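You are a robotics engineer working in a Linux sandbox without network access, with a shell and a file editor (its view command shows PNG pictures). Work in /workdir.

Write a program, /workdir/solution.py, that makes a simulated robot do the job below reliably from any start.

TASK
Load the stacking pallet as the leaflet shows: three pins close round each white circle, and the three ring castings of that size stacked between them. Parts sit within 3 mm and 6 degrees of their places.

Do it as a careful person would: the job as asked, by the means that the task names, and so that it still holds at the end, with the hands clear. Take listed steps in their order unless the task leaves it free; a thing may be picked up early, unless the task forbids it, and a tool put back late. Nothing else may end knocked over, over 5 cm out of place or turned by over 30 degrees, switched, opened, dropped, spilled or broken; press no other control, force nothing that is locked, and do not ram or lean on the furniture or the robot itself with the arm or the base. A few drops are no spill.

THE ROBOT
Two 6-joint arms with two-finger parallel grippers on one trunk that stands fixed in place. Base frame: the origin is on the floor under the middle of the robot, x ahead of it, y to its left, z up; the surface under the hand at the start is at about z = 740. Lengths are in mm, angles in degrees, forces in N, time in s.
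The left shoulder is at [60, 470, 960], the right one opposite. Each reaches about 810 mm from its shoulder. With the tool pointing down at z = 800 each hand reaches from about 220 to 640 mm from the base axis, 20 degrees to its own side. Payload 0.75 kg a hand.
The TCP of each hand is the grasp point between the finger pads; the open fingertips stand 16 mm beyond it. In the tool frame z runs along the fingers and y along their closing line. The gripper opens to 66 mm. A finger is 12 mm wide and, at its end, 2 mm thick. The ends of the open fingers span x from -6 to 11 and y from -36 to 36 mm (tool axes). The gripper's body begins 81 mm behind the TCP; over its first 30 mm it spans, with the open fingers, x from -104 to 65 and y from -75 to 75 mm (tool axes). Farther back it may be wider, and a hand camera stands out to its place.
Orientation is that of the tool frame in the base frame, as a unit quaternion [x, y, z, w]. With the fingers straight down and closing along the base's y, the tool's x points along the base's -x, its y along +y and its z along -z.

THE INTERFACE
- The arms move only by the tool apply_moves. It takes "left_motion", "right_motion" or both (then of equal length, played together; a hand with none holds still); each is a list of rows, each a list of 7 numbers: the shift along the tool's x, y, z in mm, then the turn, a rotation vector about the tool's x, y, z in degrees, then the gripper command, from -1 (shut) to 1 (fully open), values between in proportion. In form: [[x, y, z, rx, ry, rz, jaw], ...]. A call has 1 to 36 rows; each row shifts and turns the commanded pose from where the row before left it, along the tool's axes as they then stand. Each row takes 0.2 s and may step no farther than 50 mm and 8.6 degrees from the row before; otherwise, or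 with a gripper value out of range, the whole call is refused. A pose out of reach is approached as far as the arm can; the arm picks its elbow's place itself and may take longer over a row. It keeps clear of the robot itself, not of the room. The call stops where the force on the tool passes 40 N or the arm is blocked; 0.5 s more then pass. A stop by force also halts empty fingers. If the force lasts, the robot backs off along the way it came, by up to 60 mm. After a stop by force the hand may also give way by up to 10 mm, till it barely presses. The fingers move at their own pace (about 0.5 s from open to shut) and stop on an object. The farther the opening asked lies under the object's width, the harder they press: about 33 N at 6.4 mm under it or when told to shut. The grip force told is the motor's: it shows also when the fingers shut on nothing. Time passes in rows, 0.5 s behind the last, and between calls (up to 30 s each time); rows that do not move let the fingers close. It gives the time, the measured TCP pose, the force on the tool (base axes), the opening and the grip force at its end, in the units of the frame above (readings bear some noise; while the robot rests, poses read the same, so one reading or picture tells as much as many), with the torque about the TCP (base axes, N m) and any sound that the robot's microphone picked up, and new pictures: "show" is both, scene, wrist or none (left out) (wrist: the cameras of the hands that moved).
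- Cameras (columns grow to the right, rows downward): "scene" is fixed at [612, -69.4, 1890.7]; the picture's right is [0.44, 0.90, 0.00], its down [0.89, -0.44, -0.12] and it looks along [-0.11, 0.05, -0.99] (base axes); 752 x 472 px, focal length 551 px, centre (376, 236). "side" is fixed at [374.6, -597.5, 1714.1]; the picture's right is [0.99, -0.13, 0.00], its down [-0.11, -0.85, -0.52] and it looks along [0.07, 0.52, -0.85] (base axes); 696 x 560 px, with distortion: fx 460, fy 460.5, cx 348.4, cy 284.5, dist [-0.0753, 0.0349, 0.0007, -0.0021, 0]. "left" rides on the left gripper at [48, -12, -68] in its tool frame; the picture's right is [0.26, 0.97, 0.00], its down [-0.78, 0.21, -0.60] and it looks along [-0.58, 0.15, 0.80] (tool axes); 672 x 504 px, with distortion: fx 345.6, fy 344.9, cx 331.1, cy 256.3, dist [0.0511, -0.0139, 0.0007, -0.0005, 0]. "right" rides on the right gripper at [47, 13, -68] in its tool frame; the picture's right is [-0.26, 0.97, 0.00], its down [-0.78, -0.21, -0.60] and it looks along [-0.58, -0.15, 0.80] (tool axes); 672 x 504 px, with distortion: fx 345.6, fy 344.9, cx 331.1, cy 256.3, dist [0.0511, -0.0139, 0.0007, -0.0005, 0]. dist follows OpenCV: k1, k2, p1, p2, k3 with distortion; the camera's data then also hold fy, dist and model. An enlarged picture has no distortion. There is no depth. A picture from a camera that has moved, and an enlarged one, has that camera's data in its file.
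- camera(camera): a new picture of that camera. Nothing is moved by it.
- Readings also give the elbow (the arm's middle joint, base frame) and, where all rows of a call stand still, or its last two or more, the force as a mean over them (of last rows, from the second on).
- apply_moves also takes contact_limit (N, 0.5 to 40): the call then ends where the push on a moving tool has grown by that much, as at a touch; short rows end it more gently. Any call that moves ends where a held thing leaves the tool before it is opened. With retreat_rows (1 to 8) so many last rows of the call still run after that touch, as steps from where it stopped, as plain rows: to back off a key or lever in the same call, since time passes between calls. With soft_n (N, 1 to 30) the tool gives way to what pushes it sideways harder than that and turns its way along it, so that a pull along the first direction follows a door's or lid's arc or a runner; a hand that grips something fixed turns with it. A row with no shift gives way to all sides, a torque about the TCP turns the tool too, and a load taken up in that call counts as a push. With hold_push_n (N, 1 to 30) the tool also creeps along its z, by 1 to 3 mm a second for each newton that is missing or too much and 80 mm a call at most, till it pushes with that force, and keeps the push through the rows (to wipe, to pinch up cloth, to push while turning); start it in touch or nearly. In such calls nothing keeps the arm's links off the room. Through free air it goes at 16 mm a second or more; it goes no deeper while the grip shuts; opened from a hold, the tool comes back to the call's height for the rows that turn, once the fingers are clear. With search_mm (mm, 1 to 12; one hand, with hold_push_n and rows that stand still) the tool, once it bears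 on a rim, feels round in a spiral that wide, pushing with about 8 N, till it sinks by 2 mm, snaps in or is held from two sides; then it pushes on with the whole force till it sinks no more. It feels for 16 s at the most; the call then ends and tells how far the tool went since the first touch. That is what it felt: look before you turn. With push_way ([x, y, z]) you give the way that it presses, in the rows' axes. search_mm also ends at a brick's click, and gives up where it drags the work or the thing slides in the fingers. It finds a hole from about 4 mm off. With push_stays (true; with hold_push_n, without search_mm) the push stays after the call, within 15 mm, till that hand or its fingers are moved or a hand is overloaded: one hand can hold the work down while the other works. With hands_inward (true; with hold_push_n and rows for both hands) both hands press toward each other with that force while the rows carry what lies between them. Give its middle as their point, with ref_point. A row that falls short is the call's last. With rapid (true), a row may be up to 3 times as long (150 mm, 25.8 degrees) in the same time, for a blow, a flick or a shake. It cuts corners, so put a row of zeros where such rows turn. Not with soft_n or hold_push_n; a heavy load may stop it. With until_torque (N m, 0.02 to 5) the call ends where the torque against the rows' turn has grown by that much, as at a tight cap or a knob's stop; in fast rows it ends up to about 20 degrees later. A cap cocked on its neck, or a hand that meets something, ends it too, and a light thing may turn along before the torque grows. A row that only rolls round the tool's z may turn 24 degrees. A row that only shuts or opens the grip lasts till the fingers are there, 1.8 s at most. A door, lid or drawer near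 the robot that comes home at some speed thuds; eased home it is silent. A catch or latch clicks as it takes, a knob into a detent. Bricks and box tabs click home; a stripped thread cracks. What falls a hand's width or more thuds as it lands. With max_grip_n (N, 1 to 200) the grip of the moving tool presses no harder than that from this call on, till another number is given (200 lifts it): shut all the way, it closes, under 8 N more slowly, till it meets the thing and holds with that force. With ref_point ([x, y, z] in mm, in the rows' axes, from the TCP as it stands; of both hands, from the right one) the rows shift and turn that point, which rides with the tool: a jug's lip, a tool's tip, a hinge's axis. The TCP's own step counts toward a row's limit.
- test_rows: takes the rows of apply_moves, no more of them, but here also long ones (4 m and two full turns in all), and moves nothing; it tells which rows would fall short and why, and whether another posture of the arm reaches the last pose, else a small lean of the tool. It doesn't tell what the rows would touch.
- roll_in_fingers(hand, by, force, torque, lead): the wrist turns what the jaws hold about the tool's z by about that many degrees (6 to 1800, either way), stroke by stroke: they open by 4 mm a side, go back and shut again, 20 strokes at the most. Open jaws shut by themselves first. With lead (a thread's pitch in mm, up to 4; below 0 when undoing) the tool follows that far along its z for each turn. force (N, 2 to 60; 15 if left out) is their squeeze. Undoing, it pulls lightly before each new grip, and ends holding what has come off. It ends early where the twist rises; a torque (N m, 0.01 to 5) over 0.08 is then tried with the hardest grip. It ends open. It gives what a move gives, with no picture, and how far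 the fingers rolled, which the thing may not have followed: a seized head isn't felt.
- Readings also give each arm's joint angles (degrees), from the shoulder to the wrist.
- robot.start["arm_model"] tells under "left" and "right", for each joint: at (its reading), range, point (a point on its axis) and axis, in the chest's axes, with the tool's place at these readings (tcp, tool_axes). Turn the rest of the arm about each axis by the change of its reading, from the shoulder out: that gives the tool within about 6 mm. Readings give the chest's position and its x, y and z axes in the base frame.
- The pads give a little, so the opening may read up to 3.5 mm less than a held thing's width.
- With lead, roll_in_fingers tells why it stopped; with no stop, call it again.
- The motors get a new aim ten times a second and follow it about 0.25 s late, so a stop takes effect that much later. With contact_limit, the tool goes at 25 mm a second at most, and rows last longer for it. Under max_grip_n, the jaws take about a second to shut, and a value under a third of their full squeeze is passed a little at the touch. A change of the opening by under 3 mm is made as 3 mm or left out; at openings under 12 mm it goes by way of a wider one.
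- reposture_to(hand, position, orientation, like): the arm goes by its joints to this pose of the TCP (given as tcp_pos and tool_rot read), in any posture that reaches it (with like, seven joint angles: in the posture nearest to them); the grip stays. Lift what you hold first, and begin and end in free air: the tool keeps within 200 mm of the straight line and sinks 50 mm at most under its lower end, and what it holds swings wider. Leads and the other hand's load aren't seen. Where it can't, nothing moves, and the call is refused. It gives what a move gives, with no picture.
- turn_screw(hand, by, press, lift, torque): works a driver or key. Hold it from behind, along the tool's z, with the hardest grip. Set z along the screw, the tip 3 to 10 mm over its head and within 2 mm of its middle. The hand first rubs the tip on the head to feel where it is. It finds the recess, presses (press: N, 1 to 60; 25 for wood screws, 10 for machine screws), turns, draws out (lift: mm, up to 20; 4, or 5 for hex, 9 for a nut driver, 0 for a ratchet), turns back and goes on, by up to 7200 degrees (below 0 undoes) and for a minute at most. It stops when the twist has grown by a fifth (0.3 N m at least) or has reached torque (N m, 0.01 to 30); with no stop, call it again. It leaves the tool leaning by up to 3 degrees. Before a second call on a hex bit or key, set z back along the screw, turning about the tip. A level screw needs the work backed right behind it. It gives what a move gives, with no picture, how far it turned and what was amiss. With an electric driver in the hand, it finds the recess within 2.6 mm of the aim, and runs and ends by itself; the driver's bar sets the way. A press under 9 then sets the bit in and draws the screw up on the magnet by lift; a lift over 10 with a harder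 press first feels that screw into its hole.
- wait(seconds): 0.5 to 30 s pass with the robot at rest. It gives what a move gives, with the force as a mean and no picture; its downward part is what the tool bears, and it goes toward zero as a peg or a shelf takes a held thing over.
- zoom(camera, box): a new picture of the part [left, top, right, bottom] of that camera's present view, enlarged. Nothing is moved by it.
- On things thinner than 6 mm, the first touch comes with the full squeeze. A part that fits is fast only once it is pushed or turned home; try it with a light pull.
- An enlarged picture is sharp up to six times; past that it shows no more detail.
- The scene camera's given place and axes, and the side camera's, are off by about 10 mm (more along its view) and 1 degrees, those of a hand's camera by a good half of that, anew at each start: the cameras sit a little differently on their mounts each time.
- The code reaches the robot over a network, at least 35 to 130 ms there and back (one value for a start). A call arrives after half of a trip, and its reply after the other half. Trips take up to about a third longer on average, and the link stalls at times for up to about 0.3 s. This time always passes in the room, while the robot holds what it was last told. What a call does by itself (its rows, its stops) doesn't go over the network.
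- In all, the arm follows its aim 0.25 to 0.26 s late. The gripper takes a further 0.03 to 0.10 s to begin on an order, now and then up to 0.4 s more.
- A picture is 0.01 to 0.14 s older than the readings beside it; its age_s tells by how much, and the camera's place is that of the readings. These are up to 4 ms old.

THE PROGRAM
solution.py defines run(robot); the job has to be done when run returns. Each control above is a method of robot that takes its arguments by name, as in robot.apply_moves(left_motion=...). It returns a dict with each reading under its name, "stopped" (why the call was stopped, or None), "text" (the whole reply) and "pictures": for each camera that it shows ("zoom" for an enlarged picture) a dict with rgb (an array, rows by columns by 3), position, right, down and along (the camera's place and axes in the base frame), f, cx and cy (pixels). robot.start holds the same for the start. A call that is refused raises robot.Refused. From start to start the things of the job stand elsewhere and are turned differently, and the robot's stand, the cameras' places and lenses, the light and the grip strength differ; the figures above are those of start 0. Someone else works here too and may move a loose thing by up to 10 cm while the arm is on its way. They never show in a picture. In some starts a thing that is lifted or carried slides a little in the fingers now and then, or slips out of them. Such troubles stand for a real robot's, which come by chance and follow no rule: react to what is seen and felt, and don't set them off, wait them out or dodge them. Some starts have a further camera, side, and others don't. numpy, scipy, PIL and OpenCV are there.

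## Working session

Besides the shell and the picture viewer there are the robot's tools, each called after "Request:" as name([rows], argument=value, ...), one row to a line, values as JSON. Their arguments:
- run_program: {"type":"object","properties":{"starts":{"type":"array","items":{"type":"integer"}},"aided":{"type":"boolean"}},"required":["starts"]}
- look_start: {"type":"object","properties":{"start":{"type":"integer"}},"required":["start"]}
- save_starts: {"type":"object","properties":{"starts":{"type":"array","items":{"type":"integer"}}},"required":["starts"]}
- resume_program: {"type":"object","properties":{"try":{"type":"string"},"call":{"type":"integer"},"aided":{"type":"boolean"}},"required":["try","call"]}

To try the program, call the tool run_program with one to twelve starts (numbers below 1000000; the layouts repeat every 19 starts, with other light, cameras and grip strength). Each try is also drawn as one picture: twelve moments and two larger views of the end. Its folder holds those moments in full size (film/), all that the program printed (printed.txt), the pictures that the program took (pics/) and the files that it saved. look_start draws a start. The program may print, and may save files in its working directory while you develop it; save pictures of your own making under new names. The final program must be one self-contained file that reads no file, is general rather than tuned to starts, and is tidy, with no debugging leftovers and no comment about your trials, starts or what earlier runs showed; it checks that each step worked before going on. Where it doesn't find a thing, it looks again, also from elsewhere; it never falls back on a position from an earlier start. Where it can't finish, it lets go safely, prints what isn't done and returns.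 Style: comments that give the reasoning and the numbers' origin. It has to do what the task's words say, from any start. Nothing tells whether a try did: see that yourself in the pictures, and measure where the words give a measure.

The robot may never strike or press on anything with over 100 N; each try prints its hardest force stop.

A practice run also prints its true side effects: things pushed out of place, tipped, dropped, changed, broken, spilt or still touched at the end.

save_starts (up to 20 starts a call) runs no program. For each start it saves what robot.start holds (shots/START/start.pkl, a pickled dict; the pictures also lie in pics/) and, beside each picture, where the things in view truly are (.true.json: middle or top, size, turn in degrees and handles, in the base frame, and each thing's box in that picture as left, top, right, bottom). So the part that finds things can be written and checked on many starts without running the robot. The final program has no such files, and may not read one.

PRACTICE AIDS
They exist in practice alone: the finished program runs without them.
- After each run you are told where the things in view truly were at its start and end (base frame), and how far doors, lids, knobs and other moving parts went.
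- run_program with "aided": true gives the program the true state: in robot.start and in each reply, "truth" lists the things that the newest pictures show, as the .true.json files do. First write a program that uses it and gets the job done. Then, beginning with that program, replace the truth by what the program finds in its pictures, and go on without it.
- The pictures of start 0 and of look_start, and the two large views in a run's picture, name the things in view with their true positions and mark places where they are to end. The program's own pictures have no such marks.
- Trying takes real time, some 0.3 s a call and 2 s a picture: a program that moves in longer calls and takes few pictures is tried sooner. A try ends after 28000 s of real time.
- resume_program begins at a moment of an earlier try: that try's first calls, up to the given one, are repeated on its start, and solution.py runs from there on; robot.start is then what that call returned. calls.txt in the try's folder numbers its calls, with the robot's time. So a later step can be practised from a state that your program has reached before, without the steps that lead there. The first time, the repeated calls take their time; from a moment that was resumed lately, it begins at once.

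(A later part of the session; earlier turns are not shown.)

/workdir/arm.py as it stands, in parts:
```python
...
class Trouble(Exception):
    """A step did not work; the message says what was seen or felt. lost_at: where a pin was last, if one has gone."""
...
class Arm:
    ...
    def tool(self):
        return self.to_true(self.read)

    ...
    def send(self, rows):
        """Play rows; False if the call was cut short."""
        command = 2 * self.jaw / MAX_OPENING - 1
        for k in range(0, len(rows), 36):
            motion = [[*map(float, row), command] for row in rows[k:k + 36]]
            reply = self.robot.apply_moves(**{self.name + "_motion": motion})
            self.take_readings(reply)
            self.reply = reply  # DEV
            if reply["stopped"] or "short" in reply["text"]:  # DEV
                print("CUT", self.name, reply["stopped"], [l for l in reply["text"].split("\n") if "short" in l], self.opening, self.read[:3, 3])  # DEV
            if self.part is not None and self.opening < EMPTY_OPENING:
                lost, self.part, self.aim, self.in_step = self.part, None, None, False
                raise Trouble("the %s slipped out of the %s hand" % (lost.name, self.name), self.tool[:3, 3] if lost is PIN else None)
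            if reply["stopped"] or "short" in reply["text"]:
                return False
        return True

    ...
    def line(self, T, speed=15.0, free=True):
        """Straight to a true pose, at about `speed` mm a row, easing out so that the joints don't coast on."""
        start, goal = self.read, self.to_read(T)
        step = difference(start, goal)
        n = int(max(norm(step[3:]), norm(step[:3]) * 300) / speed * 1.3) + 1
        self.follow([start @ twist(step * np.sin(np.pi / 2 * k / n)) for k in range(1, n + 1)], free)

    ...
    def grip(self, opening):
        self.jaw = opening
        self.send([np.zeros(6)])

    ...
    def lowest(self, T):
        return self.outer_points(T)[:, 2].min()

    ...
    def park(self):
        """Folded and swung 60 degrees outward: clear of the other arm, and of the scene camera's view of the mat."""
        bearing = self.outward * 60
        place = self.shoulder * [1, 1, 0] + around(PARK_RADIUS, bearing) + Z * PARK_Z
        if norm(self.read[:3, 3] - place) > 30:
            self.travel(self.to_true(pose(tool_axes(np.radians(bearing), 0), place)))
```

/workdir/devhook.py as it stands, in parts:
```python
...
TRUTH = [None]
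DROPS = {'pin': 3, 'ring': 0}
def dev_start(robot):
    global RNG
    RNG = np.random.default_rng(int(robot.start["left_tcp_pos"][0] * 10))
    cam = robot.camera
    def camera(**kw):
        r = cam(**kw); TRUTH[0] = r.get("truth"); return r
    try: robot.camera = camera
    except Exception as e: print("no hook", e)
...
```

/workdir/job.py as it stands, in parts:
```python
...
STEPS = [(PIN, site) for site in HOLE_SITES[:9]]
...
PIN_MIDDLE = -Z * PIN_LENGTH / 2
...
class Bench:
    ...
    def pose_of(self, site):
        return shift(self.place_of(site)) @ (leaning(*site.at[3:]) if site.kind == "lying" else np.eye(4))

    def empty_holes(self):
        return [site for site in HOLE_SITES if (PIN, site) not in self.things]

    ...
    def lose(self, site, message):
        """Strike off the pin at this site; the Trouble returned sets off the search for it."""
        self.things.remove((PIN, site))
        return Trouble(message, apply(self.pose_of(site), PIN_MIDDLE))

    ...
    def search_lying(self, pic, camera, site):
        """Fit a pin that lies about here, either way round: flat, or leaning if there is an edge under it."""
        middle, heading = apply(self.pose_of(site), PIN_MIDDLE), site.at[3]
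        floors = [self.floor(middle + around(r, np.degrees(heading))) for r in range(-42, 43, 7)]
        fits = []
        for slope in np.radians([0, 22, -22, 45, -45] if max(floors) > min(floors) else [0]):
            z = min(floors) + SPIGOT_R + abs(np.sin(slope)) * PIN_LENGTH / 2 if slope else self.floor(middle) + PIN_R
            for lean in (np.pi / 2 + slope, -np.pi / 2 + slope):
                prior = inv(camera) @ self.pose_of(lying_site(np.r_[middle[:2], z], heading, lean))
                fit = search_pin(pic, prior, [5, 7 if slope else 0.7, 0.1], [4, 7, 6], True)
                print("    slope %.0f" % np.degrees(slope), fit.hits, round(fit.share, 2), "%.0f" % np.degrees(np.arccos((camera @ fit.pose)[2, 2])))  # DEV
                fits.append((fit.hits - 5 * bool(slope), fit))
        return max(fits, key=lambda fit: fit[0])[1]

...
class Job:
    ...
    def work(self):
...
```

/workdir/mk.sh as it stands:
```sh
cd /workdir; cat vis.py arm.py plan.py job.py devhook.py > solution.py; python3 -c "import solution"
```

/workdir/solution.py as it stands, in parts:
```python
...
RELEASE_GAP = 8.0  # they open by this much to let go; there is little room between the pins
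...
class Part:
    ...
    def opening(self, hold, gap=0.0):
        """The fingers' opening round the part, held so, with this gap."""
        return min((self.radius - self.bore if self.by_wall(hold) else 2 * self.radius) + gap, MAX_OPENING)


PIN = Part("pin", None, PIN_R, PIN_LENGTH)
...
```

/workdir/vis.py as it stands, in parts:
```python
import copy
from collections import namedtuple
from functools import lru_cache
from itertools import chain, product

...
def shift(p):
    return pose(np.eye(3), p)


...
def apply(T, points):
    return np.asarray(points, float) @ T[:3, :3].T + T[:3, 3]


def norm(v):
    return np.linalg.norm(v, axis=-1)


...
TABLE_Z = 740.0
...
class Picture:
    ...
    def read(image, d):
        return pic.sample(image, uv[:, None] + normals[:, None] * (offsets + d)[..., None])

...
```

```bash
cd /workdir && sed -n 400,790p job.py
```

```text
        for point in points:
            for arm, pic in self.near_views(np.r_[point[:2], PINS_TOP_Z - 30], (0, 50, -50)):
                pic, camera = self.hide_things(pic, arm.camera), arm.camera
                top = np.r_[point[:2], PINS_TOP_Z + 4]  # amid the heights that its top may have
                fit = max((search_pin(pic, inv(camera) @ shift(top + offset), [1, 1, 0.1], [20, 20, 9], False)
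                           for offset in [0 * X, *around(45, range(0, 360, 60))]), key=lambda fit: fit.hits * fit.share)
                print("  standing?", fit.hits, round(fit.share, 2), (camera @ fit.pose)[:3, 3])  # DEV
                note("standing", arm, pic, top=top, fit=fit.pose, truth=TRUTH[0], free=np.packbits(pic.free))  # DEV
                guesses = [(fit.share, self.standing_site((camera @ fit.pose)[:3, 3], camera))] * (fit.share > 0.66 and fit.hits > 20)
                guesses += [(fit.share, self.fallen_site(fit.pose, camera)) for fit in find_lying_pins(pic, camera, point, self.floor)]
                yield from [site for _, site in sorted(guesses, reverse=True)[:2]]

    def far_guesses(self, points):
        """The fixed cameras show a lying pin in an enlarged picture of 160 mm round each point."""
        for name, pic, camera in self.fixed_views():
            for point in points:
                self.clear_for(None)
                near = self.zoom(name, pic, camera, np.r_[point[:2], TABLE_Z], 160)
                if near is not None:
                    fits = find_lying_pins(self.hide_things(near, camera), camera, point, self.floor)
                    note("lying", None, near, camera=camera, point=point, truth=TRUTH[0], P=self.pallet, B=self.block)  # DEV
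                    yield from [self.fallen_site(fit.pose, camera) for fit in fits[:2]]

    def confirmed(self, guess):
        """The site of the pin that a hand's camera, looking from another side, finds at this guess; or None."""
        middle = apply(self.pose_of(guess), PIN_MIDDLE)
        for arm, pic in self.near_views(middle, (25, -25)):
            if guess in HOLE_SITES and self.see_pin(arm, self.hide_things(pic, arm.camera), guess):
                return guess
            site = None if guess in HOLE_SITES else self.see_loose_pin(arm, pic, guess, True)
            if site is not None and norm(apply(self.pose_of(site), PIN_MIDDLE) - middle) < (25 if site.kind == "lying" else 9):
                return site
        return None

    def find_lost_pins(self):
        """Look where they were last, then all over the table: a pin that lies may roll far."""
        table = [np.array([x, y, TABLE_Z]) for x in range(300, 900, 220) for y in range(-550, 551, 220)]
        table.sort(key=lambda point: norm(point - self.lost[-1]))
        holders = [self.block[:3, 3], *apply(self.pallet, CIRCLES)]
        for guess in chain(self.far_guesses(self.lost), self.near_guesses(self.lost), self.far_guesses(table), self.near_guesses(holders)):
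            # A picture may show a pin once more that has been found since it was taken.
            if any(norm(apply(self.pose_of(guess) - self.pose_of(site), PIN_MIDDLE)) < 10 for _, site in self.things):
                continue
            site = self.confirmed(guess)
            print("GUESS", guess.kind, np.array(guess.at), "->", site and (site.kind, np.array(site.at)))  # DEV
            if site is not None:
                self.things.append((PIN, site))
                self.lost = sorted(self.lost, key=lambda point: norm(point - self.place_of(site)))[1:]
                if not self.lost:
                    return


# ----------------------------------------------------------------------------
# The job
# ----------------------------------------------------------------------------

Move = namedtuple("Move", "cost arm hold source target")

RELAY_COST = 2.0  # of setting a part down on the way for the other hand or another hold, in a stance's terms
MOST_MOVES, MOST_SETBACKS = 24, 11  # in one step; a fallen pin takes up to four moves


class Job:
    def __init__(self, robot):
        self.arms = [Arm(robot, "left"), Arm(robot, "right")]
        self.bench = Bench(robot, self.arms)
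        self.setbacks = 0  # in the present step

    # -- Planning

    def lying_pose(self, site, hold):
        """A lying pin's pose, rolled so that this hold comes from above."""
        return self.bench.pose_of(site) @ flat_pose(0, 0, 0, np.pi * (tilt_of(hold) < 0))

    def gap(self, site, picking):
        return LYING_GAP if site.kind == "lying" else PICK_GAP if picking or site.kind == "free" else RELEASE_GAP

    def stance(self, arm, ground, part, hold, site, picking, most_strain):
        openings = (part.opening(hold), part.opening(hold, self.gap(site, picking)))
        may_drop = 0.0 if picking or part is PIN else 20.0 if site.kind == "stack" else 5.0
        place = self.lying_pose(site, hold) if site.kind == "lying" else self.bench.place_of(site)
        return best_stance(arm, ground, hold, place, openings, may_drop, most_strain, max(self.setbacks - 1, 0))

    def costs(self, part, holds, site, picking):
        """The cost of a stance at this site, for each arm and each hold."""
        ground = self.bench.ground(site)
        # Only after a setback is an arm taken to the very end of its reach.
        most_strain = 1.38 if self.setbacks else 1.3
        return np.array([[self.stance(arm, ground, part, hold, site, picking, most_strain).cost for hold, _ in holds] for arm in self.arms])

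    def spots(self, radius, near, count):
        """So many places on the mat with this much room, the nearest to a point first, well within an arm's reach."""
        ground, found = self.bench.ground(), []
        grid = [np.array([x, y, TABLE_Z]) for x in range(280, 660, 25) for y in range(-500, 501, 25)]
        for spot in sorted(grid, key=lambda spot: norm(spot - near)):
            in_reach = any(380 < norm((spot - arm.shoulder)[:2]) < 640 for arm in self.arms)
            if len(found) < count and in_reach and all(norm(spot - other) > 60 for other in found) and ground.is_free(spot[:2], radius):
                found.append(spot)
        return found

    def rests(self, part):
        """Where a part can wait between the arms: a pin in a spare hole, a ring on the mat in front of the pallet."""
        if part is PIN:
            return [site for site in self.bench.empty_holes() if site.kind == "pallet" and (PIN, site) not in STEPS]
        return [Site("free", tuple(spot + Z * RING_H)) for spot in self.spots(part.radius + 10, apply(self.bench.pallet, -X * 150), 8)]

    def mat_rests(self, near):
        """Where a pin can be stood on the mat, and where and which way it can be laid down."""
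        spots = self.spots(50, near, 8)
        return ([Site("free", tuple(spot + Z * PIN_LENGTH)) for spot in spots],
                [lying_site(spot + Z * PIN_R, heading) for spot in spots[:4] for heading in np.radians(np.arange(0, 360, 45))])

    def route(self, part, holds, sources, targets, rests):
        """The first move on the easiest way from any source to any target, straight or by one of the rests, with the whole way's cost."""
        own = np.array([cost for _, cost in holds])

        def cheapest(taking, putting):
            moves = [Move(np.inf, None, None, None, None)]
            for (source, first), (target, second) in product(taking.items(), putting.items()):
                cost = first + second + own
                arm, hold = np.unravel_index(cost.argmin(), cost.shape)
                moves.append(Move(cost[arm, hold], self.arms[arm], holds[hold][0], source, target))
            return min(moves, key=lambda move: move.cost)

        taking = {site: self.costs(part, holds, site, True) for site in sources}
        if all(np.isinf(cost).all() for cost in taking.values()):
            return cheapest({}, {})
        placing = {site: self.costs(part, holds, site, False) for site in targets}
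        move = cheapest(taking, placing)
        for rest in rests if move.cost > RELAY_COST + 1 else []:
            there = {rest: self.costs(part, holds, rest, True)}
            first = cheapest(taking, there)
            whole = first.cost + RELAY_COST + cheapest(there, placing).cost
            if whole < move.cost:
                move = first._replace(cost=whole)
        return move

    def options(self, part, target):
        """Moves toward having such a part at the target: first to stand up what lies, then with what is on its way, then with the rest."""
        sites = [site for thing, site in self.bench.things if thing is part and (thing, site) not in STEPS]
        for site in sites:
            if site.kind == "lying":
                yield self.route(PIN, LYING_HOLDS, [site], *self.mat_rests(self.bench.place_of(site)))
        for kind in ("free", "pallet", "block"):
            yield self.route(part, part.holds, [site for site in sites if site.kind == kind], [target], self.rests(part))

    def next_move(self, part, target):
        for move in self.options(part, target):
            if np.isfinite(move.cost):
                print("plan", part.name, target.at, "cost %.1f" % move.cost, move.arm.name, "tilt %.0f" % np.degrees(tilt_of(move.hold)), "depth %.0f" % -apply(move.hold, GRIP_POINT)[2], move.source.kind, np.array(move.source.at), "->", move.target.kind, np.array(move.target.at))  # DEV
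                return move
        self.setbacks += 3  # this is worth fewer tries than other troubles
        raise Trouble("no %s is to be seen that a hand has room and reach to bring to its place" % part.name)

    def turned(self, arm, part, hold, site, picking):
        """The part's pose at the site, turned to the arm's best heading; and how far above it the hand must stop."""
        stance = self.stance(arm, self.bench.ground(site), part, hold, site, picking, 1.45)
        if np.isinf(stance.cost):
            raise Trouble("the %s hand has no room or reach for the %s" % (arm.name, part.name))
        return stance.place, stance.drop

    # -- Handling

    def pick(self, arm, part, hold, site):
        """Take the part up; False if it has been moved so far that the plan is to be made anew."""
        bench = self.bench
        bench.clear_for(arm)
        arm.jaw = MAX_OPENING
        place = self.turned(arm, part, hold, site, True)[0]
        arm.travel(overview(bench.block[:3, 3], yaw_of(place), min(tilt_of(hold), 0.45)) if site.kind == "block" else arm.backed(place @ hold))
        site = bench.see_source(arm, part, site, True)
        if norm(bench.place_of(site) - place[:3, 3]) > 30:
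            return False

        # Look again from just above: the arm's errors change over the last hand's width.
        arm.jaw = part.opening(hold, self.gap(site, True))
        place = self.turned(arm, part, hold, site, True)[0]
        arm.travel(shift(Z * (34 if part is PIN else 26)) @ place @ hold)
        site = bench.see_source(arm, part, site, False)
        place = self.lying_pose(site, hold) if site.kind == "lying" else pose(place[:3, :3], bench.place_of(site))
        # The arm's height is unsure by 3 mm, so for what lies flat the fingertips go down until they rest lightly beside it.
        if site.kind == "lying" and site.at[4] == np.pi / 2:
            arm.settle(shift(Z * 7) @ place @ hold, GRIP_POINT, 1.5, 8, 3)
            arm.touch_down(place @ hold)
        elif part is PIN:
            arm.settle(place @ hold, GRIP_POINT, 1.0, 8)
        else:
            # With only 3 mm to spare on either side, fingers that span the ring come in along their length.
            arm.settle(shift(Z * 7) @ place @ hold if part.by_wall(hold) else place @ hold @ shift(-Z * 18), GRIP_POINT, 1.5, 8, 3)
            arm.line(shift(-Z * 3) @ place @ hold, 4, free=False)
        print("  grip at", place[:3, :3].T @ arm.offset(place @ hold, GRIP_POINT))  # DEV
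        arm.grip(0)
        if abs(arm.opening - part.opening(hold)) > 5:
            print("  opening", arm.opening)  # DEV
            arm.grip(part.opening(hold, self.gap(site, True)))
            message = "the fingers did not close on the %s" % part.name
            raise bench.lose(site, message) if part is PIN else Trouble(message)
        bench.things.remove((part, site))
        arm.part, arm.hold = part, inv(place) @ arm.tool
        # Closing has drawn hand and part together along the closing line.
        arm.hold[1, 3] += apply(hold, GRIP_POINT)[1] - apply(arm.hold, GRIP_POINT)[1]
        o = arm.opening  # DEV
        arm.line(shift(Z * 30) @ arm.tool, 6)
        print("  lifted", o, arm.opening, arm.reply[arm.name + "_finger_force"])  # DEV
        bench.see_held(arm, arm.look())
        dev_drop(self, arm)  # DEV
        return True

    def sight(self, arm):
        """Measure the held part and the pallet in one picture."""
        pic = arm.look()
        self.bench.see_held(arm, pic)
        self.bench.see_pallet(arm, pic)

    def bottom(self, arm, place):
        """Where the middle of the held part's underside is, from where it would be at this place."""
        return arm.offset(place @ arm.hold, apply(inv(arm.hold), -Z * arm.part.height))

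    def hover(self, arm, place, up):
        arm.settle(shift(Z * up) @ place @ arm.hold, apply(inv(arm.hold), -Z * arm.part.height), 1.2, 4, 3)

    def slide(self, arm, place, command, wanted):
        """Slide the lightly touching part toward `wanted` (mm from the place); returns the new command (likewise)."""
        step = 0.8 * (wanted - self.bottom(arm, place)) * [1, 1, 0]
        goal = np.r_[np.clip((command + step)[:2], -8, 8), command[2]]
        arm.follow([arm.to_read(shift(at) @ place @ arm.hold) for at in np.linspace(command, goal, 4)], free=False)
        return goal

    def insert_pin(self, arm, place):
        """Feel the spigot into the hole below and push the pin home; True if it went in.

        The hole takes the spigot from about 1.2 mm off and the joints' friction makes the hand wander as much.
        So the spigot is set down lightly (8 mm of the soft arm's command are about 3 N) and slid over the hole.
        """
        mouth = shift(Z * SPIGOT_LENGTH) @ place
        self.hover(arm, mouth, 5)
        # Pressing down makes the arm creep forward by about a millimetre.
        command = -0.8 * place[:3, 0] - 8.5 * Z
        arm.line(shift(command) @ mouth @ arm.hold, 3, free=False)
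        for step in range(12):
            now = self.bottom(arm, mouth)
            print("  feel", place[:3, :3].T @ now)  # DEV
            if now[2] > 4:
                return False  # it touched too early: it has slid in the fingers, or stands on something
            # On the hole's chamfer the spigot reads down to 2.8 mm deep. The full push comes only once it goes on sinking.
            if now[2] < -3.3:
                arm.line(shift([*now[:2] / 2, -14]) @ mouth @ arm.hold, 4, free=False)
                print("  push", place[:3, :3].T @ self.bottom(arm, mouth))  # DEV
                if self.bottom(arm, mouth)[2] < -7:
                    arm.line(shift([*now[:2] / 2, -5]) @ place @ arm.hold, 4, free=False)
                    print("  home", place[:3, :3].T @ self.bottom(arm, mouth))  # DEV
                    return self.bottom(arm, mouth)[2] < -10
            # Aim at the middle first, then on a widening spiral round it.
            command = self.slide(arm, mouth, command, around(0.3 * step, 137.5 * step))
        return False

    def stack_ring(self, arm, place, drop):
        """Lower the ring between the pins, whose cones guide it from 4 mm off, and centre it; True if it went down."""
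        mouth = pose(place[:3, :3], [*place[:2, 3], PINS_TOP_Z + RING_H])
        self.hover(arm, mouth, 6)
        print("  over", place[:3, :3].T @ self.bottom(arm, mouth))  # DEV
        arm.line(shift(-Z * 12) @ mouth @ arm.hold, 3, free=False)
        print("  cones", place[:3, :3].T @ self.bottom(arm, mouth))  # DEV
        if self.bottom(arm, mouth)[2] > -4:
            return False
        command = Z * (drop if drop > 2 else -4)
        for _ in range(2):
            arm.line(shift(command) @ place @ arm.hold, 4, free=False)
            print("  down", place[:3, :3].T @ self.bottom(arm, place), round(drop, 1))  # DEV
            if self.bottom(arm, place)[2] < drop + 3:
                break
            command = command - Z * 5
        else:
            return False
        # Toward the gaps between the pins a ring has more than the 3 mm allowed.
        for _ in range(5):
            if norm(self.bottom(arm, place)[:2]) < 0.9:
                break
            command = self.slide(arm, place, command, np.zeros(3))
            print("  centre", place[:3, :3].T @ self.bottom(arm, place))  # DEV
        print("  let go", self.bottom(arm, place))  # DEV
        return True

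    def release(self, arm, site):
        part, arm.part = arm.part, None
        self.bench.things.append((part, site))
        arm.grip(part.opening(arm.hold, self.gap(site, False)))
        arm.line(arm.raised(arm.tool), 10)

    def set_down(self, arm, site):
        """Set the part down on the mat. That it is there is checked as it is picked up again."""
        arm.travel(shift(Z * 25) @ self.turned(arm, arm.part, arm.hold, site, False)[0] @ arm.hold)
        self.bench.see_held(arm, arm.look())
        place = self.turned(arm, arm.part, arm.hold, site, False)[0]
        self.hover(arm, place, 10)
        arm.touch_down(place @ arm.hold)
        dev_truth(self, arm)  # DEV
        self.release(arm, site)

    def put(self, arm, site):
        """Bring the held part to a site."""
        if site.kind in ("free", "lying"):
            return self.set_down(arm, site)
        part = arm.part
        place, drop = self.turned(arm, part, arm.hold, site, False)
        # A ring hides much of the pallet; from higher up more of it shows.
        arm.travel(shift(Z * 50 * (part is not PIN)) @ arm.backed(place @ arm.hold))
        self.sight(arm)
        for _ in range(4):
            place, drop = self.turned(arm, part, arm.hold, site, False)
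            up = SPIGOT_LENGTH + 12 if part is PIN else PINS_TOP_Z + RING_H + 12 - place[2, 3]
            arm.travel(shift(Z * up) @ place @ arm.hold)
            self.sight(arm)
            if self.insert_pin(arm, place) if part is PIN else self.stack_ring(arm, place, drop):
                break
            print("RETRY")  # DEV
            arm.line(shift(Z * up) @ place @ arm.hold, 6)
            self.sight(arm)
        else:
            raise Trouble("the %s does not go into its place" % part.name)
        self.release(arm, site)
        if not self.bench.see_placed(arm, part, site):
            print("NOT SEEN IN PLACE")  # DEV
            if part is PIN:
                raise self.bench.lose(site, "the pin does not stand in its hole")

    def unload(self, arm):
        """Set down what the hand holds, at the easiest rest."""
        ground, here = self.bench.ground(), arm.tool[:3, 3]
        rests = {site: 0.0 for site in self.rests(arm.part)}
        if arm.part is PIN:
            for extra, sites in zip((3.0, 6.0), self.mat_rests(here)):
                rests.update(dict.fromkeys(sites, extra))
        for site in rests:
            rests[site] += self.stance(arm, ground, arm.part, arm.hold, site, False, 1.45).cost
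        site = min(rests, key=rests.get)
        print("unload", site.kind, np.array(site.at))  # DEV
        self.put(arm, site)

    def recover(self):
        """Empty the hands and find everything anew."""
        for arm in self.arms:
            if arm.part is not None:
                self.unload(arm)
        self.bench.survey()
        if self.bench.lost:
            self.bench.find_lost_pins()

    def fill(self, part, target):
        """One step of the leaflet: bring such a part to the target."""
        self.setbacks, upset = 0, False
        for _ in range(MOST_MOVES):
            try:
                if upset:
                    self.recover()
                    upset = False
                if (part, target) in self.bench.things:
                    return
                move = self.next_move(part, target)
                if self.pick(move.arm, part, move.hold, move.source):
                    self.put(move.arm, move.target)
            except Trouble as trouble:
                print("\n" * 1 + "Trouble:", trouble)
                self.setbacks, upset = self.setbacks + 1, True
                if trouble.lost_at is not None:
                    self.bench.lost.append(trouble.lost_at)
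                if self.setbacks > MOST_SETBACKS:
                    break
        raise Trouble("no %s came to its place" % part.name)

    def work(self):
        self.bench.locate_pallet()
        for arm in self.arms:
            self.bench.calibrate(arm, arm is self.arms[0])
        self.bench.survey()
        for part, target in STEPS:
            self.fill(part, target)


def run(robot):
    dev_start(robot)  # DEV
    job = Job(robot)
    try:
        job.work()
    except Trouble as trouble:
        print("NOT DONE", trouble)
    for arm in job.arms:
        arm.park()
    print("END", sum(step in job.bench.things for step in STEPS))  # DEV
```

```bash
cd /workdir && sed -n 318,525p vis.py
```

```text
Fit = namedtuple("Fit", "pose hits share covariance")


def fit_outline(pic, T, search, prior, doubt, reaches):
    """Search and solve in turns with a shrinking reach; count the points in sight that end on an edge."""
    for reach in reaches:
        matches = search(T, reach)
        T, r, covariance = solve_pose(pic, T, matches, prior, doubt, reach / 3)
    pic.last = (T, matches, r)  # DEV
    hits = int(np.sum((matches[3] > 0) & (np.abs(r) < 1.2)))
    return Fit(T, hits, hits / max(pic.visible(pic.project(apply(T, matches[0]))).sum(), 1), covariance)


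# ----------------------------------------------------------------------------
# The fingers
# ----------------------------------------------------------------------------

def finger_outline(opening):
    lines = []
    for side in (1, -1):
        for edge, out, n in zip(FINGER_EDGES, (Y + Z, -Y, -Y), (16, 6, 16)):
            a, b = (edge + Y * opening / 2) * [1, side, 1]
            lines.append(line_outline(a, b, out * [1, side, 1], n))
    return join(lines)


def find_fingers(pic, opening, given):
    """Where the tool truly is for the hand's camera, from the black fingers' outline."""
    outline = finger_outline(opening)
    normals = outline_pixels(pic, given, outline)[1]
    # The mount is off by some 4 mm, and by more along the view: search four times as far.
    grid = np.stack(np.meshgrid(np.arange(-16, 16.1), np.arange(-16, 16.1), np.arange(-26, 26.1, 2)), -1).reshape(-1, 3)
    uv = pic.project(apply(given, outline[0])[None] + grid[:, None])
    step = pic.sample(pic.light, uv + 4 * normals) - pic.sample(pic.light, uv - 4 * normals)
    score = np.clip(step, -0.2, 0.5).sum(1)
    T = shift(grid[score >= score.max() - 0.5].mean(0)) @ given
    gray = np.exp(pic.light)
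    return fit_outline(pic, T, lambda T, reach: search_across(pic, T, outline, reach, rise(gray), 8.0),
                       given, carried(inv(given), spread(0.7, 10.0)), (12, 6, 3))


def finger_shape(opening, side, heights=(16, -20, -45)):
    """Corners of a finger's cross-sections (tool frame). It is a wedge that stops growing 61 mm from its end."""
    corners = []
    for z in heights:
        run = min(16 - z, 61) / 36
        for x in (8.8 + 7.4 * run, -1.0 - 12.9 * run):
            corners += [[x, side * (opening / 2 + y), z] for y in (3.0 * run, min(1.8 + 15.5 * run, 27))]
    return np.array(corners)


def hide_fingers(pic, eye, opening, sides=(1, -1)):
    for side in sides:
        pic.hide(apply(eye, finger_shape(opening, side)))
        pic.hide(apply(eye, [[x, side * (opening / 2 + y), z] for x in (-25, 28) for y in (3, 28) for z in (-42, -55)]))


# ----------------------------------------------------------------------------
# The pallet
# ----------------------------------------------------------------------------

def best_placing(image, stamps):
    """Slide each stamp (odd size) over the image: (score, row, column, stamp number) of the best fit."""
    best = (-np.inf,)
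    for n, stamp in enumerate(stamps):
        score = cv2.filter2D(image, -1, stamp.astype(np.float32), borderType=cv2.BORDER_CONSTANT)
        i, j = np.unravel_index(score.argmax(), score.shape)
        best = max(best, (score[i, j], i, j, n))
    return best


def find_pallet(pic, camera):
    """The pallet's pose from a far view, by the pattern of its dark holes; None if it isn't seen."""
    step, z = 2.0, TABLE_Z + PALLET_H
    xs, ys = np.arange(230, 850, step), np.arange(-560, 560, step)
    pixels, seen = pic.plan_view(inv(camera) @ shift(Z * z), xs, ys)
    light = pic.sample(pic.light, pixels)
    filled = cv2.morphologyEx(light, cv2.MORPH_CLOSE, cv2.getStructuringElement(cv2.MORPH_ELLIPSE, (9, 9)))
    dark = np.clip(cv2.GaussianBlur(filled - light, (0, 0), 1.5), 0, 0.45) / 0.45 * seen
    n = 95  # cells: room for the hole farthest from the middle
    dark = np.pad(dark, n).astype(np.float32)
    best = (0,)
    for yaw in np.radians(np.arange(-180, 180, 1.5)):
        cells = np.round(apply(flat_pose(0, 0, 0, yaw), HOLES)[:, :2] / step).astype(int) + n
        score = sum(dark[i:i + len(xs), j:j + len(ys)] for i, j in cells)
        # Of placings that score alike, take the one amid them.
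        i, j = np.unravel_index(cv2.GaussianBlur(score, (0, 0), 1.0).argmax(), score.shape)
        best = max(best, (score[i - 1:i + 2, j - 1:j + 2].sum() / 9, xs[i], ys[j], yaw))
    return flat_pose(best[1], best[2], z, best[3]) if best[0] > 0.55 * len(HOLES) else None


def dark_spots(pic):
    """Middles and lengths (pixels) of the dark ellipses in a picture."""
    half = cv2.resize(pic.light, None, fx=0.5, fy=0.5, interpolation=cv2.INTER_AREA)
    filled = cv2.morphologyEx(half, cv2.MORPH_CLOSE, cv2.getStructuringElement(cv2.MORPH_ELLIPSE, (31, 31)))
    depth = cv2.resize(filled, tuple(pic.size)) - pic.light
    spots = []
    for level in (0.35, 0.6):
        for contour in cv2.findContours((depth > level).astype(np.uint8), cv2.RETR_LIST, cv2.CHAIN_APPROX_NONE)[0]:
            if len(contour) >= 10:
                centre, axes, _ = cv2.fitEllipse(contour)
                round_enough = cv2.contourArea(contour) > 0.85 * np.pi / 4 * axes[0] * axes[1] and axes[0] > 0.2 * axes[1]
                if round_enough and all(norm(np.subtract(centre, s[:2])) > s[2] / 2 for s in spots):
                    spots.append([*centre, axes[1]])
    return np.array(spots).reshape(-1, 3)


def match_holes(pic, prior, doubt, holes):
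    """Try each dark spot as each hole near it; return the pose that explains most spots, or None."""
    spots = dark_spots(pic)
    if len(spots) < 3:
        return None
    best, best_score = None, 2.0
    expected = apply(prior, holes)
    rays = pic.rays(spots[:, :2])
    both_ways = np.tile(np.eye(2), (len(holes), 1))
    for hole, point in zip(holes, expected):
        if not pic.visible(pic.project(point), -40):
            continue
        way = point / norm(point)
        gate = (5 + 2.5 * np.sqrt(np.trace(carried(shift(-hole), doubt)[3:, 3:]))) / norm(point)
        for ray in rays[rays @ way > np.cos(gate)]:
            T = pose(turn_onto(way, ray), 0) @ prior
            for reach in (9.0, 6.0, 3.0):
                points = apply(T, holes)
                per_mm = pic.f[0] / np.maximum(points[:, 2], 1)
                gap = norm(pic.project(points)[:, None] - spots[:, :2]) / per_mm[:, None]
                gap[np.abs(np.log(spots[:, 2] / (2 * HOLE_R * per_mm[:, None]))) > 0.6] = np.inf
                near = gap.min(1) < reach
                if near.sum() < 3:
                    break
                matches = (np.repeat(holes, 2, 0), np.repeat(spots[gap.argmin(1), :2], 2, 0), both_ways, np.repeat(near / 2, 2))
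                T, r, _ = solve_pose(pic, T, matches, prior, doubt, 3 * reach, rounds=2)
            else:
                d = difference(prior, T)
                score = np.sum(near / (1 + (norm(r.reshape(-1, 2)) / per_mm) ** 2)) - 0.05 * d @ np.linalg.solve(doubt, d)
                if score > best_score:
                    best, best_score = T, score
    return best


def white_line(pic):
    def response(read, per_mm):
        half = LINE_WIDTH / 2 * per_mm + 1.0
        middle = (read(pic.light, 0.0) + read(pic.light, half / 2) + read(pic.light, -half / 2)) / 3
        a, b = read(pic.light, half + 1), read(pic.light, -half - 1)
        return middle - (a + b) / 2 - 0.5 * np.maximum(np.abs(a - b) - 0.06, 0) * 2
    return response


def fit_pallet(pic, T, prior, doubt, holes, reaches=(6, 3, 2)):
    """Refine the pallet's pose (to camera) on its white circles, the rims of these holes and its edges."""
    circles = join([circle_outline(c, r - LINE_WIDTH / 2, 72) for c, r in zip(CIRCLES, RING_R)])
    rims = join([circle_outline(h, HOLE_R, 20) for h in holes])
    # The far half of a chamfer faces the camera and may be as light as the top: there the dark begins 1 mm lower and farther in.
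    sight = rims[0] - inv(T)[:3, 3]
    facing = np.sum(sight * rims[1], 1) / norm(sight)
    rims[0] = rims[0] - np.outer(facing > 0, Z) - rims[1] * (facing > 0)[:, None]
    weight = np.where(facing < -0.15, 0.5, 0.1)

    def search(T, reach):
        return join([search_across(pic, T, circles, reach, white_line(pic), 0.03),
                     search_across(pic, T, rims, reach, rise(pic.light), 0.12, weight),
                     search_across(pic, T, slab_outline(PALLET_BOX, PALLET_H, inv(T)[:3, 3]), reach, rise(pic.green), 0.06, 0.15)])

    return fit_outline(pic, T, search, prior, doubt, reaches)


# ----------------------------------------------------------------------------
# Loose things on the green mat
# ----------------------------------------------------------------------------

def mat_map(pic, pixels, seen):
    """+1 where the plan view shows something other than the mat, -1 on the mat, 0 where unseen."""
    green = pic.sample(pic.green, pixels)
    # The mat is the greenest thing about, by 0.25 to 0.45; its level changes with the light, so take it from nearby.
    smooth = cv2.blur(np.where(seen, green, -1).astype(np.float32), (5, 5))
    mat = cv2.blur(cv2.dilate(smooth, np.ones((71, 71), np.uint8)), (21, 21))
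    return (np.clip((mat - 0.19 - green) / 0.07, -1, 1) * seen).astype(np.float32)


def stamp_grid(half, step):
    line = np.arange(-int(half / step), int(half / step) + 1) * step
    return np.stack(np.meshgrid(line, line, indexing="ij"), -1)


def find_leaflet(pic, camera):
    """The middle of the foot of the leaflet's stand, with x away from the robot; None if it isn't seen."""
    step = 4.0
    xs, ys = np.arange(560, 1000, step), np.arange(-500, 500, step)
    pixels, seen = pic.plan_view(inv(camera) @ shift(Z * TABLE_Z), xs, ys)
    pale = pic.sample(pic.rgb.min(2), pixels) * seen
    white = cv2.morphologyEx((pale > 0.75 * np.percentile(pale, 99)).astype(np.uint8), cv2.MORPH_CLOSE, np.ones((3, 3), np.uint8))
    white = cv2.morphologyEx(white, cv2.MORPH_OPEN, np.ones((2, 2), np.uint8))
    for contour in sorted(cv2.findContours(white, cv2.RETR_EXTERNAL, cv2.CHAIN_APPROX_NONE)[0], key=cv2.contourArea)[-1:]:
        corners = cv2.approxPolyDP(cv2.convexHull(contour), 3, True)[:, 0, ::-1] * step + [xs[0], ys[0]]
        sides = [(a, b) for a, b in zip(corners, np.roll(corners, 1, 0)) if abs(b[1] - a[1]) > 300]
        for a, b in sorted(sides, key=lambda side: side[0][0] + side[1][0])[:1]:
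            return flat_pose(*(a + b) / 2, TABLE_Z, -np.arctan((b[0] - a[0]) / (b[1] - a[1])))
    return None


def find_block(pic, camera, centre, reach, pallet):
    """The block's rough pose within `reach` of centre, as a wooden square with mat round it; and how well it fits."""
    step, z = 2.0, TABLE_Z + BLOCK_H / 2
    xs, ys = (np.arange(c - reach - 90, c + reach + 90, step) for c in centre[:2])
```

```bash
cd /workdir && cp job.py old/job_v3.py && python3 - <<'EOF'
s = open('job.py').read()
s = s.replace('''    def empty_holes(self):
''', '''    def middle_of(self, site):
        """The middle of a pin at this site."""
        return apply(self.pose_of(site), PIN_MIDDLE)

    def empty_holes(self):
''')
s = s.replace("return Trouble(message, apply(self.pose_of(site), PIN_MIDDLE))", "return Trouble(message, self.middle_of(site))")
s = s.replace("middle, heading = apply(self.pose_of(site), PIN_MIDDLE), site.at[3]", "middle, heading = self.middle_of(site), site.at[3]")
s = s.replace("middle = apply(self.pose_of(guess), PIN_MIDDLE)", "middle = self.middle_of(guess)")
s = s.replace("norm(apply(self.pose_of(site), PIN_MIDDLE) - middle)", "norm(self.middle_of(site) - middle)")
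s = s.replace("if any(norm(apply(self.pose_of(guess) - self.pose_of(site), PIN_MIDDLE)) < 10 for _, site in self.things):",
              "if any(norm(self.middle_of(guess) - self.middle_of(site)) < 10 for part, site in self.things if part is PIN):")
s = s.replace('print("\\n" * 1 + "Trouble:", trouble)', 'print("Setback:", trouble)')
a = s.index('def run(robot):')
s = s[:a].rstrip() + '''

    def let_go(self, arm):
        """The last resort for a part that has found no rest: lower it until it bears on something, and only then open."""
        start = arm.tool
        for depth in np.arange(8, arm.lowest(start) - TABLE_Z + 24, 8):
            arm.line(shift(-Z * depth) @ start, 4, free=False)
            if arm.tool[2, 3] - start[2, 3] + depth > 8:
                break
        part, arm.part = arm.part, None
        arm.grip(part.opening(arm.hold, RELEASE_GAP))

    def finish(self):
        """Empty the hands, take them clear of the work, and tell what is not done."""
        for arm in self.arms:
            for action in (self.unload, self.let_go):
                with suppress(Trouble):
                    if arm.part is not None:
                        action(arm)
            # A stop on the way up leaves the arm backed off, so a second try starts from free air.
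            for _ in range(2):
                with suppress(Trouble):
                    arm.park()
        for part, site in STEPS:
            if (part, site) not in self.bench.things:
                print("Not done: a %s is missing at circle %d" % (part.name, 1 + (site.at // 3 if part is PIN else site.at[0])))


def run(robot):
    dev_start(robot)  # DEV
    job = Job(robot)
    try:
        job.work()
    except Trouble as trouble:
        print("Stopped:", trouble)
    job.finish()
    print("END", sum(step in job.bench.things for step in STEPS))  # DEV
'''
open('job.py', 'w').write(s)

s = open('vis.py').read()
s = s.replace("from collections import namedtuple\n", "from collections import namedtuple\nfrom contextlib import suppress\n")
open('vis.py', 'w').write(s)

s = open('arm.py').read()
s = s.replace('''            reply = self.robot.apply_moves(**{self.name + "_motion": motion})
''', '''            try:
                reply = self.robot.apply_moves(**{self.name + "_motion": motion})
            except self.robot.Refused as reason:
                print("Refused:", reason)
                return False
''')
open('arm.py', 'w').write(s)
EOF
sed -i "s/DROPS = {'pin': 3, 'ring': 0}/DROPS = {'pin': 0, 'ring': 0}/" devhook.py && sh mk.sh && grep -n "DROPS =" solution.py; ls runs | tail -5; df -h . | tail -1; du -sh runs
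```

```text
2096:DROPS = {'pin': 0, 'ring': 0}
020_start9
021_start1
021_start3
021_start4
021_start7
/dev/vda        252G  3.0G   79G   4% /
1.5G	runs
```

Request:
run_program(starts=[17,10,5,11,12,13,15,16,18,2])

```text
start 17: the program ran to its end; ended at 1155 s after 539 calls; force stops 0; side effects: none; picture: runs/022_start17/film.png
truly, at the start (base frame, mm): locating pin middle [353.0, -185.0, 781.0], turned -115.0 degrees; locating pin middle [334.0, -224.0, 781.0], turned -115.0 degrees; locating pin middle [315.0, -264.0, 781.0], turned -115.0 degrees; locating pin middle [393.0, -204.0, 781.0], turned -115.0 degrees; locating pin middle [374.0, -243.0, 781.0], turned -115.0 degrees; locating pin middle [355.0, -283.0, 781.0], turned -115.0 degrees; locating pin middle [433.0, -223.0, 781.0], turned -115.0 degrees; locating pin middle [414.0, -262.0, 781.0], turned -115.0 degrees; locating pin middle [395.0, -302.0, 781.0], turned -115.0 degrees; large ring casting middle [423.0, 215.0, 748.0], turned -61.0 degrees; large ring casting middle [563.0, 447.0, 748.0], turned -87.0 degrees; large ring casting middle [404.0, -403.0, 748.0], turned 100.0 degrees; medium ring casting middle [444.0, 378.0, 748.0], turned -72.0 degrees; medium ring casting middle [554.0, 332.0, 748.0], turned -81.0 degrees; medium ring casting middle [511.0, -399.0, 748.0], turned -10.0 degrees; small ring casting middle [781.0, 373.0, 748.0], turned -122.0 degrees
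truly, at the end (base frame, mm): locating pin middle [501.0, -148.0, 784.0], turned -132.0 degrees; locating pin middle [501.0, -82.0, 784.0], turned -177.0 degrees; locating pin middle [559.0, -115.0, 784.0], turned 169.0 degrees; locating pin middle [564.0, -6.0, 784.0], turned -163.0 degrees; locating pin middle [498.0, -45.0, 784.0], turned -163.0 degrees; locating pin middle [498.0, 32.0, 784.0], turned -153.0 degrees; locating pin middle [495.0, 68.0, 784.0], turned -154.0 degrees; locating pin middle [495.0, 156.0, 784.0], turned 155.0 degrees; locating pin middle [571.0, 112.0, 784.0], turned -164.0 degrees; large ring casting middle [520.0, 112.0, 788.0], turned -3.0 degrees; large ring casting middle [520.0, 112.0, 772.0], turned 177.0 degrees; large ring casting middle [520.0, 112.0, 804.0], turned 180.0 degrees; medium ring casting middle [521.0, -5.0, 804.0], turned -34.0 degrees; medium ring casting middle [520.0, -6.0, 788.0], turned -177.0 degrees; medium ring casting middle [520.0, -7.0, 772.0], turned 100.0 degrees; small ring casting middle [521.0, -117.0, 804.0], turned 36.0 degrees
tre [-0.2 -1.4 17.2]
  centre [-0.7 -1.4 16.9]
  centre [-0.3  0.8 16.3]
  let go [-0.8  0.2 16.3]
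  pallet True 127 0.84 [-0.1  0.1  0. ] [0.2 0.  0.1]
  placed 49 0.89 [ 0.2 -0.1] [-0.2  0.2 -0.4]
plan small ring (2, 1) cost 3.2 left tilt 33 depth 9 free [679.6 234.1 756. ] -> free [330. -50. 756.]
  ring 116 1.0 [ 0.1 -0.1] [ 1.4 -0.2 -0. ]
  ring 76 0.97 [-0.   0.1] [-0.1 -0.1  0. ]
  grip at [ 0.4 -0.3  0.1]
  lifted 14.3 14.3 32.7
  held 51 0.85 [-0.6 -1.7] [3.7 1.6 0.8] SLID
  held 55 0.95 [ 0.2 -0.2] [ 0.1 -0.1 -0. ] 
  touch 6 [ 1.4 -1.6 -0.8]
plan small ring (2, 1) cost 0.5 right tilt 12 depth 10 free [330. -50. 756.] -> stack [2 1]
  ring 110 0.98 [ 0.4 -0.1] [ 1.9 -1.7 -0.3]
  ring 89 0.99 [-0. -0.] [0.  0.1 0.1]
  grip at [-1.5  0.7  0.3]
  lifted 12.6 12.6 32.8
  held 75 0.94 [ 0.5 -0.2] [ 0.5 -0.7  0.8] 
  held 67 0.83 [0.1 0.1] [-0.  0. -0.] 
  pallet False 59 0.78 [-0.1 -0.2  0.4] [-0.1 -0.1 -0.7]
  held 58 0.74 [ 0.1 -0. ] [-0.  -0.   0.1] 
  pallet False 37 0.77 [ 0. -0. -0.] [ 0.6 -0.  -0.3]
  over [-0.2 -0.9  3.6]
  cones [ 3.9  1.  -4.6]
  down [3.9 5.  3.7] 0.0
  down [3.7 4.5 0.9] 0.0
  centre [2.9 3.5 1.1]
  centre [0.5 0.8 1.4]
  centre [0.  0.4 1.3]
  let go [-0.1  0.4  1.3]
  pallet False 71 0.74 [ 0.1 -0.2  0. ] [ 0.2 -0.4  0.5]
  placed 55 0.82 [ 1.  -0.1] [-0.3 -1.2 -0.4]
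plan small ring (2, 2) cost 8.7 left tilt 48 depth 9 free [772.6 378.9 756. ] -> free [ 280. -100.  756.]
  ring 117 1.0 [ 0.  -0.1] [ 1.5 -0.1 -0. ]
  ring 104 0.99 [ 0. -0.] [-0.  -0.1 -0. ]
  grip at [-0.6  0.9  2.7]
  lifted 59.1 59.1 33.1
  held 71 0.79 [-0.4 -0.2] [0.4 0.1 0.5] 
  held 84 0.92 [0.1 0.1] [ 0.2  0.  -0.2] 
  touch 6 [-0.3  0.2 -1.1]
  touch 10 [ 0.2 -1.6 -1.4]
plan small ring (2, 2) cost 0.2 right tilt 12 depth 10 free [ 280. -100.  756.] -> stack [2 2]
  ring 110 0.98 [ 0.3 -0. ] [ 1.4 -3.  -0.2]
  ring 92 0.97 [-0.  -0.1] [-0.2  0.   0.1]
  grip at [ 0.1 -1.3  0.2]
  lifted 12.6 12.6 33.1
  held 74 0.92 [-0.1  0.1] [ 1.4 -0.4  0.3] 
  held 66 0.82 [0.1 0.2] [-0.1  0.  -0. ] 
  pallet False 53 0.7 [-0.2 -0.1  0.1] [-0.   0.6 -0.3]
  held 54 0.68 [0.1 0.1] [-0.1 -0.   0.1] 
  pallet False 35 0.73 [-0.   0.  -0.1] [-0.1 -0.3 -0.5]
  over [0.2 2.1 5.8]
  cones [ -0.4  -0.7 -10.4]
  down [ 0.7 -0.5  0.5] 0.0
  centre [ 1.1 -0.6  0.5]
  centre [ 1.3 -0.5  0.6]
  centre [ 1.1 -0.7  0.6]
  centre [-0.1 -0.8  0.5]
  let go [ 0.3 -0.8  0.5]
  pallet False 51 0.82 [-0.  0. -0.] [ 0.2 -0.1  0.2]
  placed 71 0.9 [-0.1 -0.4] [-0.3 -1.6  0.3]
END 18

start 10: the program ran to its end; ended at 1323 s after 615 calls; force stops 0; side effects: none; picture: runs/022_start10/film.png
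truly, at the start (base frame, mm): locating pin middle [372.0, -185.0, 781.0], turned -84.0 degrees; locating pin middle [376.0, -229.0, 781.0], turned -84.0 degrees; locating pin middle [380.0, -273.0, 781.0], turned -84.0 degrees; locating pin middle [416.0, -181.0, 781.0], turned -84.0 degrees; locating pin middle [420.0, -225.0, 781.0], turned -84.0 degrees; locating pin middle [424.0, -269.0, 781.0], turned -84.0 degrees; locating pin middle [459.0, -177.0, 781.0], turned -84.0 degrees; locating pin middle [464.0, -221.0, 781.0], turned -84.0 degrees; locating pin middle [468.0, -264.0, 781.0], turned -84.0 degrees; large ring casting middle [408.0, 283.0, 748.0], turned -59.0 degrees; large ring casting middle [577.0, 464.0, 748.0], turned -51.0 degrees; large ring casting middle [470.0, -404.0, 748.0], turned -8.0 degrees; medium ring casting middle [345.0, 435.0, 748.0], turned -70.0 degrees; medium ring casting middle [534.0, 277.0, 748.0], turned -79.0 degrees; medium ring casting middle [593.0, -343.0, 748.0], turned 18.0 degrees; small ring casting middle [730.0, 465.0, 748.0], turned -84.0 degrees
truly, at the end (base frame, mm): locating pin middle [571.0, 162.0, 784.0], turned -10.0 degrees; locating pin middle [564.0, 44.0, 784.0], turned 6.0 degrees; locating pin middle [501.0, -32.0, 784.0], turned -15.0 degrees; locating pin middle [495.0, 205.0, 784.0], turned -26.0 degrees; locating pin middle [498.0, 6.0, 784.0], turned -21.0 degrees; locating pin middle [501.0, -98.0, 784.0], turned -125.0 degrees; locating pin middle [495.0, 118.0, 784.0], turned -18.0 degrees; locating pin middle [558.0, -65.0, 784.0], turned -28.0 degrees; locating pin middle [498.0, 82.0, 784.0], turned -143.0 degrees; large ring casting middle [521.0, 162.0, 788.0], turned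 -24.0 degrees; large ring casting middle [521.0, 163.0, 772.0], turned -78.0 degrees; large ring casting middle [521.0, 162.0, 804.0], turned 72.0 degrees; medium ring casting middle [521.0, 45.0, 788.0], turned -34.0 degrees; medium ring casting middle [520.0, 45.0, 772.0], turned -67.0 degrees; medium ring casting middle [521.0, 44.0, 804.0], turned -24.0 degrees; small ring casting middle [520.0, -65.0, 788.0], turned -150.0 degrees
.]
  grip at [2.8 0.6 3.1]
  lifted 13.4 13.4 33.3
  held 64 0.83 [ 0.1 -0.3] [6.7 1.  0.1] SLID
  held 72 0.92 [ 0.  -0.2] [ 0.  -0.1 -0. ] 
  touch 6 [ 1.9 -3.2 -0.4]
plan small ring (2, 1) cost 0.7 right tilt 24 depth 9 free [330.   0. 756.] -> stack [2 1]
  ring 115 0.99 [ 0.  -0.3] [ 2.9 -1.6 -0.2]
  ring 95 0.97 [-0.  0.] [-0.1  0.   0.1]
  grip at [1.9 1.2 0.2]
  lifted 13.1 13.1 33.1
  held 68 0.92 [-0.5 -0.6] [4.7 0.9 0.4] SLID
  held 50 0.68 [-0.  -0.2] [ 0.  -0.1 -0.1] 
  pallet True 103 0.79 [ 0.2 -0.2 -0.1] [-0.  -0.1  0.1]
  held 52 0.7 [-0.1 -0. ] [ 0.   0.  -0.1] 
  pallet True 60 0.77 [ 0.1 -0.1 -0. ] [-0.   0.7  0.3]
  over [ 0.7 -0.1  4.1]
  cones [  1.6   0.5 -10.4]
  down [0.4 0.1 4.9] 2.3
  let go [0.1 0.4 4.9]
  pallet True 94 0.8 [ 0.1 -0.   0. ] [ 0.2 -0.2 -0.2]
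  placed 76 0.93 [ 0.2 -0.1] [ 0.1 -0.4 -0.4]
plan small ring (2, 2) cost 8.6 left tilt 48 depth 9 free [768.9 323.6 756. ] -> free [380. -50. 756.]
  ring 117 1.0 [-0.  -0.1] [-1.2 -1.6 -0.1]
  ring 91 0.93 [-0. -0.] [-0.1 -0.2 -0. ]
  grip at [0.9 0.4 1.4]
  lifted 59.2 59.2 33.0
  held 67 0.74 [ 0.1 -0.5] [1.3 0.1 0.5] 
CUT left stopped in row 9 (left hand): the held thing left the tool; the commanded pose is now the measured one [] 0.0 [758.2 322.1 874.5]
Setback: the small ring slipped out of the left hand
  survey 0.8 [(2, 769.0, 322.0)]
plan small ring (2, 2) cost 8.6 left tilt 48 depth 9 free [769.3 322.  756. ] -> free [380. -50. 756.]
  ring 117 1.0 [ 0.  -0.1] [-0.9 -0.6 -0.1]
  ring 96 0.96 [0. 0.] [-0.1 -0.2  0. ]
  grip at [0.6 1.6 2.7]
  lifted 59.2 59.2 33.2
  held 66 0.75 [ 0.2 -0.1] [0.9 0.  0.3] 
  held 82 0.91 [-0.1 -0.7] [ 0.9 -0.  -3.7] 
  touch 6 [ 0.3 -0.4 -0.3]
plan small ring (2, 2) cost 0.2 right tilt 24 depth 9 free [380. -50. 756.] -> stack [2 2]
  ring 108 0.93 [ 0.3 -0. ] [ 0.3 -0.6 -0.3]
  ring 75 0.97 [-0.1 -0.1] [ 0.  -0.   0.1]
  grip at [1.2 0.1 0.2]
  lifted 13.4 13.4 33.7
  held 65 0.92 [-0.1 -0.1] [ 2.6 -0.9 -0. ] 
  held 56 0.79 [0.1 0. ] [ 0.   0.1 -0.1] 
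  pallet False 54 0.75 [-0.  -0.1 -0.1] [ 0.2 -0.5  0.1]
  held 50 0.7 [-0.  -0.1] [-0.1 -0.   0. ] 
  pallet False 29 0.63 [ 0.1 -0.1  0. ] [ 0.3  0.3 -0.6]
  over [0.1 1.6 5.2]
  cones [ -0.9  -0.8 -11.6]
  down [ 0.8 -1.5 -0.2] 0.0
  centre [ 1.7 -1.7  0.1]
  centre [ 0.8 -1.7 -0.1]
  centre [-0.  -1.   0.1]
  centre [-0.1 -0.9  0.1]
  centre [ 0.2 -0.1  0.1]
  let go [0.3 0.1 0.1]
  pallet False 32 0.74 [0. 0. 0.] [ 0.   0.  -0.1]
  placed 81 0.98 [0.1 0.2] [0.9 0.2 0.4]
END 18

start 5: the program ran to its end; ended at 1219 s after 565 calls; force stops 0; side effects: none; picture: runs/022_start5/film.png
truly, at the start (base frame, mm): locating pin middle [385.0, -123.0, 781.0], turned -85.0 degrees; locating pin middle [389.0, -167.0, 781.0], turned -85.0 degrees; locating pin middle [392.0, -211.0, 781.0], turned -85.0 degrees; locating pin middle [429.0, -119.0, 781.0], turned -85.0 degrees; locating pin middle [432.0, -163.0, 781.0], turned -85.0 degrees; locating pin middle [436.0, -207.0, 781.0], turned -85.0 degrees; locating pin middle [472.0, -115.0, 781.0], turned -85.0 degrees; locating pin middle [476.0, -159.0, 781.0], turned -85.0 degrees; locating pin middle [480.0, -203.0, 781.0], turned -85.0 degrees; large ring casting middle [432.0, 291.0, 748.0], turned -80.0 degrees; large ring casting middle [620.0, 443.0, 748.0], turned -55.0 degrees; large ring casting middle [442.0, -368.0, 748.0], turned -22.0 degrees; medium ring casting middle [422.0, 426.0, 748.0], turned 62.0 degrees; medium ring casting middle [584.0, 295.0, 748.0], turned -61.0 degrees; medium ring casting middle [602.0, -352.0, 748.0], turned 136.0 degrees; small ring casting middle [777.0, 485.0, 748.0], turned -164.0 degrees
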